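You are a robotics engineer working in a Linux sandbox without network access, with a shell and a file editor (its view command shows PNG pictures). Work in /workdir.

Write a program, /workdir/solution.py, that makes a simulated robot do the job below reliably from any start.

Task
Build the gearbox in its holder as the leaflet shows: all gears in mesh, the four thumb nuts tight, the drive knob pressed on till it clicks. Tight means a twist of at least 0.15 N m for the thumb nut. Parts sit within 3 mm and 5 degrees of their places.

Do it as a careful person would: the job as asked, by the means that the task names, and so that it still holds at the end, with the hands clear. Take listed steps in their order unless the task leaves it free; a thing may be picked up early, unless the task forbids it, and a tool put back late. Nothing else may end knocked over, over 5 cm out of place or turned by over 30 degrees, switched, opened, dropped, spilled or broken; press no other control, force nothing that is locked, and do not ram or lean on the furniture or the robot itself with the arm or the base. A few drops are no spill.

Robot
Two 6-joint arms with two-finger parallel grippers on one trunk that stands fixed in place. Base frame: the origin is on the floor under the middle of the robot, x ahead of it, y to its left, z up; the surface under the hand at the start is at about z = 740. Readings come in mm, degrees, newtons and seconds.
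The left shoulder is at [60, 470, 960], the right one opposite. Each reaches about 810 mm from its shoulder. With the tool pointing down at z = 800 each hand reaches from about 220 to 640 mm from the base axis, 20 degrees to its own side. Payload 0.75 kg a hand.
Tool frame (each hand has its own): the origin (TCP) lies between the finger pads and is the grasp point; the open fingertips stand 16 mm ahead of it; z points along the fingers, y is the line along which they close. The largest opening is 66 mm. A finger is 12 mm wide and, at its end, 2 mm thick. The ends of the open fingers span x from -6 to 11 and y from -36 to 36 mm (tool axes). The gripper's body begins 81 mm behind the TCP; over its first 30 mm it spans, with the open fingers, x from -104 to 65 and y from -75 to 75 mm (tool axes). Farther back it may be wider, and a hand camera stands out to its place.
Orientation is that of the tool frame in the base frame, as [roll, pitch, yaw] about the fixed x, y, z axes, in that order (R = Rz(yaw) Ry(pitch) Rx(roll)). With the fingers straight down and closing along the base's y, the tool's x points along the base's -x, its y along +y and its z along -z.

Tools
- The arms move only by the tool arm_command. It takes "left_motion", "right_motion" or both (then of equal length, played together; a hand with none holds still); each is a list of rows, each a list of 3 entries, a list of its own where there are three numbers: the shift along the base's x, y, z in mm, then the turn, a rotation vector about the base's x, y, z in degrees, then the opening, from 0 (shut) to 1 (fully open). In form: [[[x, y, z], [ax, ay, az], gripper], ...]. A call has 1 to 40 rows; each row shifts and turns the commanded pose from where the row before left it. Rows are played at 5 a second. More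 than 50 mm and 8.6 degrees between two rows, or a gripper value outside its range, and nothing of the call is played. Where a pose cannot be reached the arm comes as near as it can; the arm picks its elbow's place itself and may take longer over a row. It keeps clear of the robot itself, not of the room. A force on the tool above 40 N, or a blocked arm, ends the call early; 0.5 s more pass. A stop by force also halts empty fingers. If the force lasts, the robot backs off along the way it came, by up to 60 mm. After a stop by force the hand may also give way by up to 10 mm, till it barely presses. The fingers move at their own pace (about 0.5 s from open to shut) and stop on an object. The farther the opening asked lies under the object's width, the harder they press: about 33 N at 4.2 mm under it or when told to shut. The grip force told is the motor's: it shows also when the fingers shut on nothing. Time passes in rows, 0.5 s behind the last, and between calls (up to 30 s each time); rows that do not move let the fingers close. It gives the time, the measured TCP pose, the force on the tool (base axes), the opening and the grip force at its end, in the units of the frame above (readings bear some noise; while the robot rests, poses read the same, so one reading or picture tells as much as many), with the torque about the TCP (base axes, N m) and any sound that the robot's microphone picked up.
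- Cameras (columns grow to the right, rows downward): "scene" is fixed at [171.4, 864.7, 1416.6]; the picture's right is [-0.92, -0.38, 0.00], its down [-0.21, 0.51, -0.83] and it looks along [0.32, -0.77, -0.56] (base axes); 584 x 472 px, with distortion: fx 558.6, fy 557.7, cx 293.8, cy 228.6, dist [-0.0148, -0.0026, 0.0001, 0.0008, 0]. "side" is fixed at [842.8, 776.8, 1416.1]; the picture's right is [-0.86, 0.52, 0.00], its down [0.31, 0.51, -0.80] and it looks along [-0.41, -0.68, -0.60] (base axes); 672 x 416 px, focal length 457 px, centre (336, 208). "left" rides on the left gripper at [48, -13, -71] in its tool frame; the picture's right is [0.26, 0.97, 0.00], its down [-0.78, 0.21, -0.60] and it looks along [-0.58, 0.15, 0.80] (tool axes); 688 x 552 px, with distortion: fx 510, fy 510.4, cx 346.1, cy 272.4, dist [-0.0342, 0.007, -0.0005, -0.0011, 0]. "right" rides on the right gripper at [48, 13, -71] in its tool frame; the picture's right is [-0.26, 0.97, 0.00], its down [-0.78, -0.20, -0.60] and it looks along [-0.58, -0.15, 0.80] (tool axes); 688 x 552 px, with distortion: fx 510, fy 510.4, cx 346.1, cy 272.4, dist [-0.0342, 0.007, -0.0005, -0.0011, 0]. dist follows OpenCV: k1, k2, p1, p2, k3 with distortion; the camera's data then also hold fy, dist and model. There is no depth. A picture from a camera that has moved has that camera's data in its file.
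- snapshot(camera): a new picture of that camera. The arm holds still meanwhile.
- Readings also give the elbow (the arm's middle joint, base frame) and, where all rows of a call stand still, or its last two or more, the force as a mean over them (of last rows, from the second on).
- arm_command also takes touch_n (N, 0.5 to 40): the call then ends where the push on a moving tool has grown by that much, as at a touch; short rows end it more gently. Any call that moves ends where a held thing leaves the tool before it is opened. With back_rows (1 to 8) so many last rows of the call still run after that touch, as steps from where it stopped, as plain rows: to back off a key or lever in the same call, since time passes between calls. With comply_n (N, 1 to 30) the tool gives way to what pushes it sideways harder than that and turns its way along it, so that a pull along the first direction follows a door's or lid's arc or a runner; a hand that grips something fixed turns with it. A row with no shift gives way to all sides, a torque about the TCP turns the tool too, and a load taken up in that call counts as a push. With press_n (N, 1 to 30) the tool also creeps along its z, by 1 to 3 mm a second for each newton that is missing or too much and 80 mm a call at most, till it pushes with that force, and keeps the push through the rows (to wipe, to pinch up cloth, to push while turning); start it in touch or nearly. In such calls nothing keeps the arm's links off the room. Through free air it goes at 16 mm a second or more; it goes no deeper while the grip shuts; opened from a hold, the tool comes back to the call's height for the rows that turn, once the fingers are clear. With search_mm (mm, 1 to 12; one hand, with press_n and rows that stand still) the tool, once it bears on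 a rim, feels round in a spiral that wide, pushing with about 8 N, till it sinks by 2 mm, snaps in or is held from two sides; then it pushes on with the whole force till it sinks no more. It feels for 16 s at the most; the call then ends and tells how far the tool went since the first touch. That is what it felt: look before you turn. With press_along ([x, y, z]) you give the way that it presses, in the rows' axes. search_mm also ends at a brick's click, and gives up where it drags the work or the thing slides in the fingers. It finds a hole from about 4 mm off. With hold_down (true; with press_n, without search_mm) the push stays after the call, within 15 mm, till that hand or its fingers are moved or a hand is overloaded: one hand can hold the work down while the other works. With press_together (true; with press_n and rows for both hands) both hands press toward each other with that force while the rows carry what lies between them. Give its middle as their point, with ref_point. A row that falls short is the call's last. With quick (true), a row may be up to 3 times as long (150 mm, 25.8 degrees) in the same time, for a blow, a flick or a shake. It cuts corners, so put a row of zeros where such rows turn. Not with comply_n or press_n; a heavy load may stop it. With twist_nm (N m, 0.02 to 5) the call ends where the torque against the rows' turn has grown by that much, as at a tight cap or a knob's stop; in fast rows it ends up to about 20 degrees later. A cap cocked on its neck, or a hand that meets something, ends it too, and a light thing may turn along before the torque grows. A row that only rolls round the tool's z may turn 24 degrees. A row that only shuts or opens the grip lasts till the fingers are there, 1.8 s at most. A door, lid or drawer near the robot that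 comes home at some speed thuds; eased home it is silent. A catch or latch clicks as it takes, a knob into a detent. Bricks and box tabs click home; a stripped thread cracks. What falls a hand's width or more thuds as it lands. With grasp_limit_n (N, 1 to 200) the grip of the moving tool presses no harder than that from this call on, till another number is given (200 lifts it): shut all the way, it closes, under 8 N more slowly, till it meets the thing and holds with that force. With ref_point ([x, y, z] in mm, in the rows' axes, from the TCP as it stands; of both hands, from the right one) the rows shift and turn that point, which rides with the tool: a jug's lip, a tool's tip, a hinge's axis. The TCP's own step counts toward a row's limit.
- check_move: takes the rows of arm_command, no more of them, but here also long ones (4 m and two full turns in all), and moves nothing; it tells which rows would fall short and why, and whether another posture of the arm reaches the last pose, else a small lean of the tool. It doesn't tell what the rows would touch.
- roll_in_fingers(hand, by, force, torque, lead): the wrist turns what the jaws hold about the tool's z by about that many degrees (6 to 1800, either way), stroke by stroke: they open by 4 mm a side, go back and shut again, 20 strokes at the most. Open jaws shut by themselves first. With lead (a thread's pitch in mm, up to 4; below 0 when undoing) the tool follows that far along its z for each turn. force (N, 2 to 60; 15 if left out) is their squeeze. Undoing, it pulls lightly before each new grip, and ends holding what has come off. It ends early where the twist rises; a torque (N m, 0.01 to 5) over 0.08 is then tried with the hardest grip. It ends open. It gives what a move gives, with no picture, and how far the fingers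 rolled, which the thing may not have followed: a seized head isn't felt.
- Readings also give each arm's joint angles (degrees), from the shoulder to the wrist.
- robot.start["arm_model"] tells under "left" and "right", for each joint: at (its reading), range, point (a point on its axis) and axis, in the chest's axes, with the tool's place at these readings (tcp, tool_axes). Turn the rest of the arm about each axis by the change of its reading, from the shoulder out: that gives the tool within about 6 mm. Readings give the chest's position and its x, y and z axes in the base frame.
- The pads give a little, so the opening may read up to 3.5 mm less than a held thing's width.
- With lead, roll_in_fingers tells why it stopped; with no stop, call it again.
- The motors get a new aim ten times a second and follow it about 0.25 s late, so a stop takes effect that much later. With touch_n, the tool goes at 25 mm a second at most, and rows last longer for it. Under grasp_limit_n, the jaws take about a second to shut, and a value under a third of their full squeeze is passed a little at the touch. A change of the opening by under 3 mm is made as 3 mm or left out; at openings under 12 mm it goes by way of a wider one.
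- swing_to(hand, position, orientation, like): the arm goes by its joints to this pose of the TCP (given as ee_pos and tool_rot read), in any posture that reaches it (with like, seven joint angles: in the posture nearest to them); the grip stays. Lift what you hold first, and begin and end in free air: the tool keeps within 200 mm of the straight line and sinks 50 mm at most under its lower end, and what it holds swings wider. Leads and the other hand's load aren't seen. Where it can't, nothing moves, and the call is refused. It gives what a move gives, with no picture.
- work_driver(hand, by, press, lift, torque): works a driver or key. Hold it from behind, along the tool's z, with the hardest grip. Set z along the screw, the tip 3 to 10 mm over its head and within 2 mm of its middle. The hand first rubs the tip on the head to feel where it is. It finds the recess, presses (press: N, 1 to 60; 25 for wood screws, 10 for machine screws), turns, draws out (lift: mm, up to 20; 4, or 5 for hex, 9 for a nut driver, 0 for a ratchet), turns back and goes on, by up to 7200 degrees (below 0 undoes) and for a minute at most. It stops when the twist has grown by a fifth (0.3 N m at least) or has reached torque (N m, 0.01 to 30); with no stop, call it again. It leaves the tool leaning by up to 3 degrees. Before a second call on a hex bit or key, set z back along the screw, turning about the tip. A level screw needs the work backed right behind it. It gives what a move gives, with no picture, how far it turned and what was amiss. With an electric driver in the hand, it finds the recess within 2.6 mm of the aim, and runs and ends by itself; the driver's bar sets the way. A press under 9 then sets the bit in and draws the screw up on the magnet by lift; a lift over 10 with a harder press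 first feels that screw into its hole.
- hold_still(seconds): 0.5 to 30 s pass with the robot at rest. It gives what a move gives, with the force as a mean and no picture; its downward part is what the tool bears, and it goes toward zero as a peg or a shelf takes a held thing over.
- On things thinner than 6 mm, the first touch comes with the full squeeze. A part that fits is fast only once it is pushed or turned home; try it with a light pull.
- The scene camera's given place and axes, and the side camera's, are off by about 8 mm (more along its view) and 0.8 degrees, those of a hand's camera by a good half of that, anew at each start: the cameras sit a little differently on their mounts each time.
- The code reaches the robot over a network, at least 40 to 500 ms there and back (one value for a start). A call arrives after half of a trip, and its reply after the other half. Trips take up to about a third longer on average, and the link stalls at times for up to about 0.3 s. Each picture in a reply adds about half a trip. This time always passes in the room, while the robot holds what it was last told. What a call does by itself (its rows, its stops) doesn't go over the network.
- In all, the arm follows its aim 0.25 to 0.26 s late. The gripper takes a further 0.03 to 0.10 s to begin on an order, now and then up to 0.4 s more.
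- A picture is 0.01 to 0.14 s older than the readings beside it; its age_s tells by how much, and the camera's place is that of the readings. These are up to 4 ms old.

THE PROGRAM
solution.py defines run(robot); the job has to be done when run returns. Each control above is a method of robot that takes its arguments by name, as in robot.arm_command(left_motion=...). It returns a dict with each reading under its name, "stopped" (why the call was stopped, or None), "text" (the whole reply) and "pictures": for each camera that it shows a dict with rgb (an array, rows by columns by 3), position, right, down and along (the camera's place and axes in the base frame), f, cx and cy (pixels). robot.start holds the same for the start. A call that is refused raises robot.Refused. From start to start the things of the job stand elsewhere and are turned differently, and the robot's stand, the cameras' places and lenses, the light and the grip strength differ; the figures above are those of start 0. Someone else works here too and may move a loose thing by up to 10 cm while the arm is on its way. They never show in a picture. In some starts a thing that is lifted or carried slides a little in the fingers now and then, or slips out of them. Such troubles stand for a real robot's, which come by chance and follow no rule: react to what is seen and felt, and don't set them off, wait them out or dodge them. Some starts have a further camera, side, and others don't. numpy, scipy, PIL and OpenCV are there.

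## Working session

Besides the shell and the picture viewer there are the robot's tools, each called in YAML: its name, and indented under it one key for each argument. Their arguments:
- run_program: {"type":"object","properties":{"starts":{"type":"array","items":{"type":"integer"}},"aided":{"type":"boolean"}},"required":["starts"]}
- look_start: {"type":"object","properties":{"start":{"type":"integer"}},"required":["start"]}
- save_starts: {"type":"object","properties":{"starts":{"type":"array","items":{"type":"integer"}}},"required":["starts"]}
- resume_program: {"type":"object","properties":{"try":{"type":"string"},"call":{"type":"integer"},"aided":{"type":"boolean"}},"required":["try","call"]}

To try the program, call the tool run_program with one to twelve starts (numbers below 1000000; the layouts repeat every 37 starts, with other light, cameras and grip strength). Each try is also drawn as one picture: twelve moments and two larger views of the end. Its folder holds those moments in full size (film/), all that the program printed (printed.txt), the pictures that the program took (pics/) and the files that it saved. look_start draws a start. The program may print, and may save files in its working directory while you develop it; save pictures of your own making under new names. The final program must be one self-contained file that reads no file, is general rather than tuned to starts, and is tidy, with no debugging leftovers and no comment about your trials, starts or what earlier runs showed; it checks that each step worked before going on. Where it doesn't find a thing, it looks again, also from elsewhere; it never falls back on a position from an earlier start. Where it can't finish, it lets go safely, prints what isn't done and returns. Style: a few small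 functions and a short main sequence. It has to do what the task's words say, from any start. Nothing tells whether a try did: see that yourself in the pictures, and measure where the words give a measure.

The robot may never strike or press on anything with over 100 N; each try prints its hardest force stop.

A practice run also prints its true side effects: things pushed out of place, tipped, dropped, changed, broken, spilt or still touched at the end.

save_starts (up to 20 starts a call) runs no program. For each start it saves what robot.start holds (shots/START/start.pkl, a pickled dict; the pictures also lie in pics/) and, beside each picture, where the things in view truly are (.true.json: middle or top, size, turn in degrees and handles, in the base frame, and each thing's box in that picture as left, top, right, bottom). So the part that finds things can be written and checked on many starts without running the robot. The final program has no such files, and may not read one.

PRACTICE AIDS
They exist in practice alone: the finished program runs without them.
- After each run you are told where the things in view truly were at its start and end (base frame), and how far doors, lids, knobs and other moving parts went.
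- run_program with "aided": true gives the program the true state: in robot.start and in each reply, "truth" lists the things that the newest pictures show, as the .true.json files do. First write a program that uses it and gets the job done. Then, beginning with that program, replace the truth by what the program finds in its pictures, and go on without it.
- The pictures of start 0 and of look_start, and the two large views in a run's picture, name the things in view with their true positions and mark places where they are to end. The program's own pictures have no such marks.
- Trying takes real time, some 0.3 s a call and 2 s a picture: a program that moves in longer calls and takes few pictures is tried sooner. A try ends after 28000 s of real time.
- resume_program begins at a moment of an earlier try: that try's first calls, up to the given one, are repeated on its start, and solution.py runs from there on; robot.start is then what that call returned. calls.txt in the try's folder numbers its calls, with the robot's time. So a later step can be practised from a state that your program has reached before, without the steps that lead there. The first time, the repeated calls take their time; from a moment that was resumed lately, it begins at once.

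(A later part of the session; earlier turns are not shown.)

```bash
cd /workdir/dev; ls -la; wc -l vis.py arm.py parts.py cell.py plan.py job.py last.py devlog.py; cat build.sh
```

```text
total 118876
drwxr-xr-x 4 agent agent     4096 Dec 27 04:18 .
drwxr-xr-x 9 agent agent     4096 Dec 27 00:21 ..
-rw-r--r-- 1 agent agent    16209 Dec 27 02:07 arm.py
-rw-r--r-- 1 agent agent   158522 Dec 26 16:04 base.pkl
-rwxr-xr-x 1 agent agent      228 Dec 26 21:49 build.sh
-rw-r--r-- 1 agent agent     1769 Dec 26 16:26 c1.py
-rw-r--r-- 1 agent agent    17922 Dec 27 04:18 cell.py
-rw-r--r-- 1 agent agent     1512 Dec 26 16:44 col.py
-rw-r--r-- 1 agent agent     3852 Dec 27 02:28 devlog.py
-rw-r--r-- 1 agent agent     8662 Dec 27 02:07 e1.py
-rw-r--r-- 1 agent agent     7744 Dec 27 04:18 e2.py
-rw-r--r-- 1 agent agent      115 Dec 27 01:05 ed.py
-rw-r--r-- 1 agent agent     1419 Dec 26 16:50 exp10.py
-rw-r--r-- 1 agent agent     2010 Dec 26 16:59 exp11.py
-rw-r--r-- 1 agent agent     1592 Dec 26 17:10 exp12.py
-rw-r--r-- 1 agent agent      358 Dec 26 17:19 exp13.py
-rw-r--r-- 1 agent agent      114 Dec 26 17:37 exp14.py
-rw-r--r-- 1 agent agent     4001 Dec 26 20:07 exp15.py
-rw-r--r-- 1 agent agent     3482 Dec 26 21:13 exp16.py
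-rw-r--r-- 1 agent agent      788 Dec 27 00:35 exp17.py
-rw-r--r-- 1 agent agent     3035 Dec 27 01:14 exp18.py
-rw-r--r-- 1 agent agent     2139 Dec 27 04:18 exp19.py
-rw-r--r-- 1 agent agent     1642 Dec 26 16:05 exp4.py
-rw-r--r-- 1 agent agent      944 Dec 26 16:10 exp5.py
-rw-r--r-- 1 agent agent     1533 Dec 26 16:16 exp6.py
-rw-r--r-- 1 agent agent     1223 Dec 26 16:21 exp7.py
-rw-r--r-- 1 agent agent     1400 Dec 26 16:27 exp8.py
-rw-r--r-- 1 agent agent     1124 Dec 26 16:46 exp9.py
-rw-r--r-- 1 agent agent      637 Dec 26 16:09 f1.py
-rw-r--r-- 1 agent agent      616 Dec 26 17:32 f10.py
-rw-r--r-- 1 agent agent      974 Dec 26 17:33 f11.py
-rw-r--r-- 1 agent agent      482 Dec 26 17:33 f12.py
-rw-r--r-- 1 agent agent     1104 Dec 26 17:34 f13.py
-rw-r--r-- 1 agent agent      477 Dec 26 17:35 f14.py
-rw-r--r-- 1 agent agent      258 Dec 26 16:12 f2.py
-rw-r--r-- 1 agent agent      383 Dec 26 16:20 f3.py
-rw-r--r-- 1 agent agent      497 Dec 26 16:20 f4.py
-rw-r--r-- 1 agent agent      417 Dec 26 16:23 f5.py
-rw-r--r-- 1 agent agent      301 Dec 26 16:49 f6.py
-rw-r--r-- 1 agent agent      458 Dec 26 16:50 f7.py
-rw-r--r-- 1 agent agent      683 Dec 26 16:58 f8.py
-rw-r--r-- 1 agent agent      767 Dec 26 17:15 f9.py
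-rw-r--r-- 1 agent agent     1504 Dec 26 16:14 fg.py
-rw-r--r-- 1 agent agent     1930 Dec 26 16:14 fg2.py
-rw-r--r-- 1 agent agent  3058941 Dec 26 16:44 fit_bal.pkl
-rw-r--r-- 1 agent agent  9394428 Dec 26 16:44 fit_gea.pkl
-rw-r--r-- 1 agent agent 20820926 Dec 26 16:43 fit_mid.pkl
-rw-r--r-- 1 agent agent 19907110 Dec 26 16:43 fit_out.pkl
-rw-r--r-- 1 agent agent  4702811 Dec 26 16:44 fit_pla.pkl
-rw-r--r-- 1 agent agent 54040873 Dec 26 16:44 fit_rin.pkl
-rw-r--r-- 1 agent agent  4889574 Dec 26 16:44 fit_sun.pkl
-rw-r--r-- 1 agent agent  3420799 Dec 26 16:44 fit_thu.pkl
-rw-r--r-- 1 agent agent     1205 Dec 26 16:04 g1.py
-rw-r--r-- 1 agent agent     1014 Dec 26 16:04 g2.py
-rw-r--r-- 1 agent agent     1184 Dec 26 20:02 h1.py
-rw-r--r-- 1 agent agent     2276 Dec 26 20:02 h2.py
-rw-r--r-- 1 agent agent      649 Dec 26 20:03 h3.py
-rw-r--r-- 1 agent agent     1475 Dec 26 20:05 h4.py
-rw-r--r-- 1 agent agent     1038 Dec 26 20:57 h5.py
-rw-r--r-- 1 agent agent      977 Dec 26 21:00 h6.py
-rw-r--r-- 1 agent agent      945 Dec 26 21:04 h7.py
-rw-r--r-- 1 agent agent     6116 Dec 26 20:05 holders.pkl
-rw-r--r-- 1 agent agent      398 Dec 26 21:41 i1.py
-rw-r--r-- 1 agent agent     1082 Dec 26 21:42 i2.py
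-rw-r--r-- 1 agent agent     1377 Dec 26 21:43 i3.py
-rw-r--r-- 1 agent agent      519 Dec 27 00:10 j1.py
-rw-r--r-- 1 agent agent      963 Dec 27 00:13 j2.py
-rw-r--r-- 1 agent agent     2389 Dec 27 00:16 j3.py
-rw-r--r-- 1 agent agent     1337 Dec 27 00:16 j4.py
-rw-r--r-- 1 agent agent      533 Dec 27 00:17 j5.py
-rw-r--r-- 1 agent agent   542175 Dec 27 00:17 j6.pkl
-rw-r--r-- 1 agent agent     1246 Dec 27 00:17 j6.py
-rw-r--r-- 1 agent agent    16057 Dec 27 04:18 job.py
-rw-r--r-- 1 agent agent      274 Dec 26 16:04 k1.py
-rw-r--r-- 1 agent agent     1662 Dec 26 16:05 k2.py
-rw-r--r-- 1 agent agent    50889 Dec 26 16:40 k3.pkl
-rw-r--r-- 1 agent agent      883 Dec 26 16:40 k3.py
-rw-r--r-- 1 agent agent     1813 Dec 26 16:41 k4.py
-rw-r--r-- 1 agent agent     1020 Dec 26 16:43 k5.pkl
-rw-r--r-- 1 agent agent     1493 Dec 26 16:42 k5.py
-rw-r--r-- 1 agent agent      966 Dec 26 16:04 kin.py
-rw-r--r-- 1 agent agent    10200 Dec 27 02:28 last.py
-rw-r--r-- 1 agent agent   102342 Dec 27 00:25 layouts.pkl
-rw-r--r-- 1 agent agent      219 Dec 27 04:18 log.txt
-rw-r--r-- 1 agent agent     4740 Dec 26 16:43 m1.py
-rw-r--r-- 1 agent agent     1182 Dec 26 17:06 m2.py
-rw-r--r-- 1 agent agent     2592 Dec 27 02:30 mock.py
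-rw-r--r-- 1 agent agent     2849 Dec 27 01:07 o1.txt
-rw-r--r-- 1 agent agent     2631 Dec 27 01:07 o2.txt
drwxr-xr-x 2 agent agent     4096 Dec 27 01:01 old1
drwxr-xr-x 2 agent agent     4096 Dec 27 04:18 old2
-rw-r--r-- 1 agent agent      970 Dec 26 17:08 p1.py
-rw-r--r-- 1 agent agent      556 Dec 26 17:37 p2.py
-rw-r--r-- 1 agent agent     9539 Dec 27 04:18 parts.py
-rw-r--r-- 1 agent agent     6162 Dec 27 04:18 plan.py
-rw-r--r-- 1 agent agent      662 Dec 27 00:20 q1.py
-rw-r--r-- 1 agent agent      391 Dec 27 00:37 q10.py
-rw-r--r-- 1 agent agent      204 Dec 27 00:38 q11.pkl
-rw-r--r-- 1 agent agent     1924 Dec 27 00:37 q11.py
-rw-r--r-- 1 agent agent     1395 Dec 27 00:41 q12.py
-rw-r--r-- 1 agent agent     1897 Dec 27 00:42 q13.py
-rw-r--r-- 1 agent agent     1820 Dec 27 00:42 q14.py
-rw-r--r-- 1 agent agent      480 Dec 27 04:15 q15.py
-rw-r--r-- 1 agent agent      291 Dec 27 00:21 q2.py
-rw-r--r-- 1 agent agent      810 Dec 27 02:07 q3.py
-rw-r--r-- 1 agent agent      770 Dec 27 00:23 q4.py
-rw-r--r-- 1 agent agent      968 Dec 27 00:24 q5.py
-rw-r--r-- 1 agent agent      377 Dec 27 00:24 q6.py
-rw-r--r-- 1 agent agent      397 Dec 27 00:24 q7.py
-rw-r--r-- 1 agent agent     2190 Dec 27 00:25 q8.py
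-rw-r--r-- 1 agent agent      364 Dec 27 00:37 q9.py
-rw-r--r-- 1 agent agent     1320 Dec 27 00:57 r1.py
-rw-r--r-- 1 agent agent     1726 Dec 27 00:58 r2.py
-rw-r--r-- 1 agent agent     1376 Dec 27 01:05 r3.py
-rw-r--r-- 1 agent agent      339 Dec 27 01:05 r4.py
-rw-r--r-- 1 agent agent     1243 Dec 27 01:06 r5.py
-rw-r--r-- 1 agent agent     1219 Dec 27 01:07 r6.py
-rw-r--r-- 1 agent agent      699 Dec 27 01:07 r7.py
-rw-r--r-- 1 agent agent     1134 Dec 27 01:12 s0.txt
-rw-r--r-- 1 agent agent      730 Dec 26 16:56 s1.py
-rw-r--r-- 1 agent agent     1290 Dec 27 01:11 s1.txt
-rw-r--r-- 1 agent agent     3449 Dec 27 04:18 sim.py
-rw-r--r-- 1 agent agent      485 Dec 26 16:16 t1.py
-rw-r--r-- 1 agent agent      499 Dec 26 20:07 t2.py
-rw-r--r-- 1 agent agent      948 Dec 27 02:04 t3.py
-rw-r--r-- 1 agent agent      491 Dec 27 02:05 t4.py
-rw-r--r-- 1 agent agent      528 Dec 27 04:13 t5.py
-rw-r--r-- 1 agent agent     1512 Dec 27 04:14 t6.py
-rw-r--r-- 1 agent agent     5451 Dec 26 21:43 tools.py
-rw-r--r-- 1 agent agent      299 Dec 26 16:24 v1.py
-rw-r--r-- 1 agent agent      106 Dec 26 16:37 v2.py
-rw-r--r-- 1 agent agent      399 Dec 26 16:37 v3.py
-rw-r--r-- 1 agent agent      383 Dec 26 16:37 v4.py
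-rw-r--r-- 1 agent agent      642 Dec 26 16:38 v5.py
-rw-r--r-- 1 agent agent      181 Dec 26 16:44 v6.py
-rw-r--r-- 1 agent agent      401 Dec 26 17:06 v7.py
-rw-r--r-- 1 agent agent      549 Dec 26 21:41 v8.py
-rw-r--r-- 1 agent agent    12383 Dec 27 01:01 vis.py
  271 vis.py
  309 arm.py
  250 parts.py
  324 cell.py
  114 plan.py
  341 job.py
  240 last.py
   65 devlog.py
 1914 total
#!/bin/bash
cd /workdir/dev; cat vis.py arm.py parts.py cell.py plan.py job.py last.py devlog.py "$@" | grep -v -E '^from (vis|arm|parts|cell|job|plan|tools|devlog) import' > ../solution.py; python3 -m py_compile ../solution.py
```

```bash
cd /workdir/dev; cat vis.py
```

```text
from contextlib import suppress
from itertools import product

import cv2
import numpy as np
from scipy.spatial import ConvexHull
from scipy.spatial.transform import Rotation


def frame(pos=(0, 0, 0), rot=None):
    T = np.eye(4)
    T[:3, 3] = pos
    if rot is not None:
        T[:3, :3] = rot
    return T


def turn(x=0.0, y=0.0, z=0.0):
    return frame(rot=Rotation.from_rotvec([x, y, z], degrees=True).as_matrix())


def shift(x=0.0, y=0.0, z=0.0):
    return frame((x, y, z))


def inv(T):
    return frame(-T[:3, :3].T @ T[:3, 3], T[:3, :3].T)


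def apply(T, P):
    return np.asarray(P, float) @ T[:3, :3].T + T[:3, 3]


def twist(T):
    return np.r_[T[:3, 3], Rotation.from_matrix(T[:3, :3]).as_rotvec(degrees=True)]


def untwist(v):
    return shift(*v[:3]) @ turn(*v[3:])


def yaw_of(T):
    return np.degrees(np.arctan2(T[1, 0] - T[0, 1], T[0, 0] + T[1, 1]))


def tilt_of(T):
    return np.degrees(np.arccos(np.clip(T[2, 2], -1, 1)))


def upright(T):
    return shift(*T[:3, 3]) @ turn(z=yaw_of(T))


def wrap(angle, period=360):
    return (angle + period / 2) % period - period / 2


class Shape:
    """Edges that a part shows, and the solids that hide what lies behind it."""

    def __init__(self):
        self.points, self.tangents = np.zeros((0, 3)), np.zeros((0, 3))
        self.walls, self.tubes, self.hulls = np.zeros((0, 4)), [], []

    def edge(self, P, T):
        self.points, self.tangents = np.r_[self.points, P], np.r_[self.tangents, T]

    def circle(self, r, z, x=0.0, y=0.0, n=40):
        a = np.arange(n) * 2 * np.pi / n
        self.edge(np.c_[x + r * np.cos(a), y + r * np.sin(a), np.full(n, z)], np.c_[-np.sin(a), np.cos(a), 0 * a])

    def line(self, p, q, n):
        p, q = np.array(p, float), np.array(q, float)
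        self.edge(p + np.outer((np.arange(n) + 0.5) / n, q - p), np.tile((q - p) / np.linalg.norm(q - p), (n, 1)))

    def wall(self, r, z0, z1, x=0.0, y=0.0, n=6):
        z = z0 + (np.arange(n) + 0.5) / n * (z1 - z0)
        self.walls = np.r_[self.walls, np.c_[np.full(n, x), np.full(n, y), z, np.full(n, r)]]

    def tube(self, r, z0, z1, x=0.0, y=0.0, bore=0.0):
        self.tubes.append((x, y, r, bore, z0, z1))

    def drum(self, r, z0, z1, x=0.0, y=0.0, bore=0.0, n=32):
        self.circle(r, z1, x, y, n)
        self.circle(r, z0, x, y, n)
        self.wall(r, z0, z1, x, y, n // 6)
        self.tube(r, z0, z1, x, y, bore)
        if bore:
            self.circle(bore, z1, x, y, n * 2 // 3)

    def pin(self, z0, z1, x=0.0, y=0.0):
        """A steel pin with a chamfered top."""
        self.drum(3.9, z0, z1 - 1.4, x, y, n=12)
        self.wall(3.9, z0, z1 - 1.4, x, y, 8)
        self.circle(2.65, z1, x, y, 12)
        self.tube(2.65, z1 - 1.6, z1, x, y)

    def gear(self, height):
        """Twelve teeth with pointed ends, one of them along x."""
        self.tube(9.5, 0, height)
        lo, hi = 1.4, height - 1.4
        for k in range(12):
            T = turn(z=30 * k)
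            self.hull(apply(T, [(r, s * w, z) for r, w in ((9, 1.6), (11.8, 1.6), (13.6, 0.55)) for s in (-1, 1) for z in (lo, hi)]))
            for s in (-1, 1):
                self.line(*apply(T, [(13.6, 0.55 * s, lo), (13.6, 0.55 * s, hi)]), 3)
                self.line(*apply(T, [(10, 0.95 * s, height), (12, 0.95 * s, height)]), 2)
                for z in (lo, hi):
                    self.line(*apply(T, [(11.8, 1.6 * s, z), (13.6, 0.55 * s, z)]), 1)
                    self.line(*apply(T, [(10, 1.6 * s, z), (11.8, 1.6 * s, z)]), 1)

    def hull(self, corners):
        self.hulls.append(np.unique(ConvexHull(corners).equations.round(6), axis=0))

    def box(self, hx, hy, z0, z1, x=0.0, y=0.0):
        self.hull([(x + i * hx, y + j * hy, z) for i in (-1, 1) for j in (-1, 1) for z in (z0, z1)])

    def add(self, other, z):
        """Take in another shape of round parts, raised by z."""
        self.edge(other.points + (0, 0, z), other.tangents)
        self.walls = np.r_[self.walls, other.walls + (0, 0, z, 0)]
        self.tubes += [(*tube[:4], tube[4] + z, tube[5] + z) for tube in other.tubes]

    def samples(self, eye):
        """Points and tangents of the edges, with the outlines of round walls, that the eye does not see end on."""
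        d = eye[:2] - self.walls[:, :2]
        a, b = np.arctan2(d[:, 1], d[:, 0]), np.arccos(np.minimum(self.walls[:, 3] / np.hypot(*d.T), 1))
        sides = [self.walls[:, :3] + self.walls[:, 3:] * np.c_[np.cos(c), np.sin(c), 0 * c] for c in (a + b, a - b)]
        P, tangent = np.vstack([self.points] + sides), np.r_[self.tangents, np.tile([0, 0, 1.0], (2 * len(d), 1))]
        across = np.abs(((P - eye) * tangent).sum(1)) < 0.98 * np.linalg.norm(P - eye, axis=1)
        return P[across], tangent[across]

    def hides(self, P, eye):
        """Which points lie behind this shape's solids; all in the shape's own frame."""
        D = eye - P
        span = np.linalg.norm(D, axis=1)
        D = D / span[:, None] + 1e-9
        hidden = np.zeros(len(P), bool)
        for x, y, r, bore, z0, z1 in self.tubes:
            t = (np.array([[z0 + 0.05], [z1 - 0.05]]) - P[:, 2]) / D[:, 2]
            lo, hi = np.maximum(t.min(0), 0), np.minimum(t.max(0), span)
            a, off = (D[:, :2] ** 2).sum(1), P[:, :2] - (x, y)
            mid = -(off * D[:, :2]).sum(1) / a
            miss = (off ** 2).sum(1) - mid ** 2 * a
            inside = []
            for radius in (r - 0.05, bore + 0.05):
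                half = np.sqrt(np.maximum(radius ** 2 - miss, 0) / a)
                inside.append(np.maximum(np.minimum(hi, mid + half) - np.maximum(lo, mid - half), 0))
            hidden |= inside[0] - inside[1] > 0.2
        for planes in self.hulls:
            rate, gap = D @ planes[:, :3].T, P @ planes[:, :3].T + planes[:, 3] + 0.05
            t = -gap / rate
            lo = np.maximum(np.where(rate < 0, t, -1e9).max(1), 0)
            hidden |= np.minimum(np.where(rate > 0, t, 1e9).min(1), span) - lo > 0.2
        return hidden


class Picture:
    """One camera picture; poses handed to it are in the camera's frame."""

    def __init__(self, data):
        self.rgb = np.ascontiguousarray(data['rgb'])
        self.focal = np.array([data['f'], data.get('fy', data['f'])])
        self.centre = np.array([data['cx'], data['cy']])
        self.dist = np.array(data.get('dist', np.zeros(5)), float)
        self.size = np.array(self.rgb.shape[1::-1])
        self.smooth = cv2.GaussianBlur(self.rgb.astype(np.float32), (0, 0), 0.7)
        self._slopes = None

    def project(self, P):
        x, y = (P[:, :2] / np.maximum(P[:, 2:], 1.0)).T
        k1, k2, p1, p2, _ = self.dist
        r2 = np.minimum(x * x + y * y, 2.0)
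        k = 1 + k1 * r2 + k2 * r2 * r2
        return self.centre + self.focal * np.c_[x * k + 2 * p1 * x * y + p2 * (r2 + 2 * x * x),
                                                y * k + 2 * p2 * x * y + p1 * (r2 + 2 * y * y)]

    def rays(self, uv):
        K = np.array([[self.focal[0], 0, self.centre[0]], [0, self.focal[1], self.centre[1]], [0, 0, 1]])
        flat = cv2.undistortPoints(np.array(uv, float).reshape(-1, 1, 2), K, self.dist).reshape(-1, 2)
        return np.c_[flat, np.ones(len(flat))]

    def colours(self, uv):
        uv = uv.astype(np.float32)
        flat = uv.reshape(len(uv), -1, 2)
        out = cv2.remap(self.smooth, flat[..., 0], flat[..., 1], cv2.INTER_LINEAR, borderMode=cv2.BORDER_REPLICATE)
        return out.reshape(uv.shape[:-1] + (3,))

    def outline(self, shape, T, others=()):
        """Index, point, pixel and picture normal of each edge sample that is in plain view."""
        eye = inv(T)[:3, 3]
        P, tangent = shape.samples(eye)
        C = apply(T, P)
        uv = self.project(C)
        along = self.project(apply(T, P + 0.1 * tangent)) - uv
        length = np.linalg.norm(along, axis=1)
        seen = (C[:, 2] > 20) & (uv > 4).all(1) & (uv < self.size - 5).all(1)
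        seen[seen] = ~shape.hides(P[seen], eye)
        for other, U in others:
            seen[seen] = ~other.hides(apply(inv(U), C[seen]), inv(U)[:3, 3])
        return np.flatnonzero(seen), P[seen], uv[seen], along[seen, ::-1] * (1, -1) / length[seen, None]

    def find_edges(self, uv, normal, reach):
        """Offset along each normal to the likeliest colour step, and that step's strength."""
        s = np.arange(-np.ceil(reach) - 1, np.ceil(reach) + 1.1, 0.5)
        line = uv[:, None] + s[:, None] * normal[:, None]
        side = normal[:, None, ::-1] * (1, -1)
        profile = sum(self.colours(line + k * side) for k in (-1.2, 0, 1.2)) / 3
        step = np.linalg.norm(profile[:, 2:] - profile[:, :-2], axis=2)
        light = np.sqrt(profile[:, 2:-2].mean(2) + 25) / 10
        peak = (step[:, 1:-1] >= step[:, 2:]) & (step[:, 1:-1] > step[:, :-2])
        merit = peak * np.sqrt(step[:, 1:-1] / light) * np.exp(-0.5 * (s[2:-2] / (0.7 * reach)) ** 2)
        best, rows = merit.argmax(1), np.arange(len(uv))
        a, b, c = (step[rows, best + k] for k in range(3))
        offset = s[best + 2] + 0.25 * (a - c) / np.minimum(a - 2 * b + c, -1e-6)
        found = merit[rows, best] > 0
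        return offset * found, b * found / light[rows, best]

    def slopes(self):
        """Half-size maps of how strongly the colour changes in each of eight directions."""
        if self._slopes is None:
            small = np.sqrt(cv2.pyrDown(self.smooth) + 10)
            gx, gy = (cv2.Sobel(small, cv2.CV_32F, *d, scale=0.125) for d in ((1, 0), (0, 1)))
            maps = [np.linalg.norm(gx * np.cos(a) + gy * np.sin(a), axis=2) for a in np.arange(8) * np.pi / 8]
            sharp = [np.minimum(np.maximum(maps[i] - maps[(i + 4) % 8], 0), 0.7) for i in range(8)]
            self._slopes = [cv2.GaussianBlur(cv2.dilate(m, np.ones((3, 3))), (0, 0), 1.0).astype(np.float32) for m in sharp]
        return self._slopes

    def search(self, shape, guesses, reach, others=()):
        """The guesses, each swung about the camera to where its outline matches best; best first."""
        k = int(reach // 2) + 1
        maps = [np.pad(m, k) for m in self.slopes()]
        found = []
        for T in guesses:
            _, P, uv, normal = self.outline(shape, T, others)
            if len(uv) < 12:
                continue
            pick = slice(None, None, 1 + len(uv) // 250)
            bins = np.round(np.arctan2(normal[pick, 1], normal[pick, 0]) * 8 / np.pi).astype(int) % 8
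            score = sum(maps[b][v:v + 2 * k + 1, u:u + 2 * k + 1] for b, (u, v) in zip(bins, (uv[pick] / 2).round().astype(int)))
            move = 2.0 * (np.array(np.unravel_index(score.argmax(), score.shape))[::-1] - k)
            a, b = (r / np.linalg.norm(r) for r in self.rays([uv.mean(0), uv.mean(0) + move]))
            found.append((score.max() / len(bins), turn(*np.degrees(np.cross(a, b))) @ T))
        return sorted(found, key=lambda f: -f[0])

    def fit(self, shape, T, spread, others=(), reaches=(6, 4, 3, 2, 2), prior=None, about=np.eye(4)):
        """Pose whose edges lie on the picture's, held near the prior by spread (mm, degrees) in a frame on the shape.

        Also gives the share of the visible edge that was matched, and the pose's information matrix."""
        prior = T if prior is None else prior
        hold = np.array([twist(inv(about) @ untwist(e) @ about) for e in 0.01 * np.eye(6)]) * 100 / spread
        hold = hold @ hold.T
        share, info = 0.0, hold
        for reach in reaches:
            _, P, uv, normal = self.outline(shape, T, others)
            if len(P) < 12:
                return T, 0.0, hold
            offset, strength = self.find_edges(uv, normal, reach)
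            goal = uv + offset[:, None] * normal
            trust = np.clip((strength - 1.5) / 5, 0, 1)
            for _ in range(3):
                C = apply(T, P)
                miss = ((goal - self.project(C)) * normal).sum(1)
                g = normal * self.focal / C[:, 2:]
                g = np.c_[g, -(g * C[:, :2]).sum(1) / C[:, 2]] @ T[:3, :3]
                J = np.c_[g, np.radians(np.cross(P, g))]
                w = trust / (1 + (miss / (0.2 * reach + 0.1)) ** 2)
                info = J.T @ (J * w[:, None]) + hold
                T = T @ untwist(np.linalg.solve(info, J.T @ (w * miss) + hold @ twist(inv(T) @ prior)))
            share = float(np.mean((np.abs(miss) < 1.0) & (strength > 2.5)))
        return T, share, info
```

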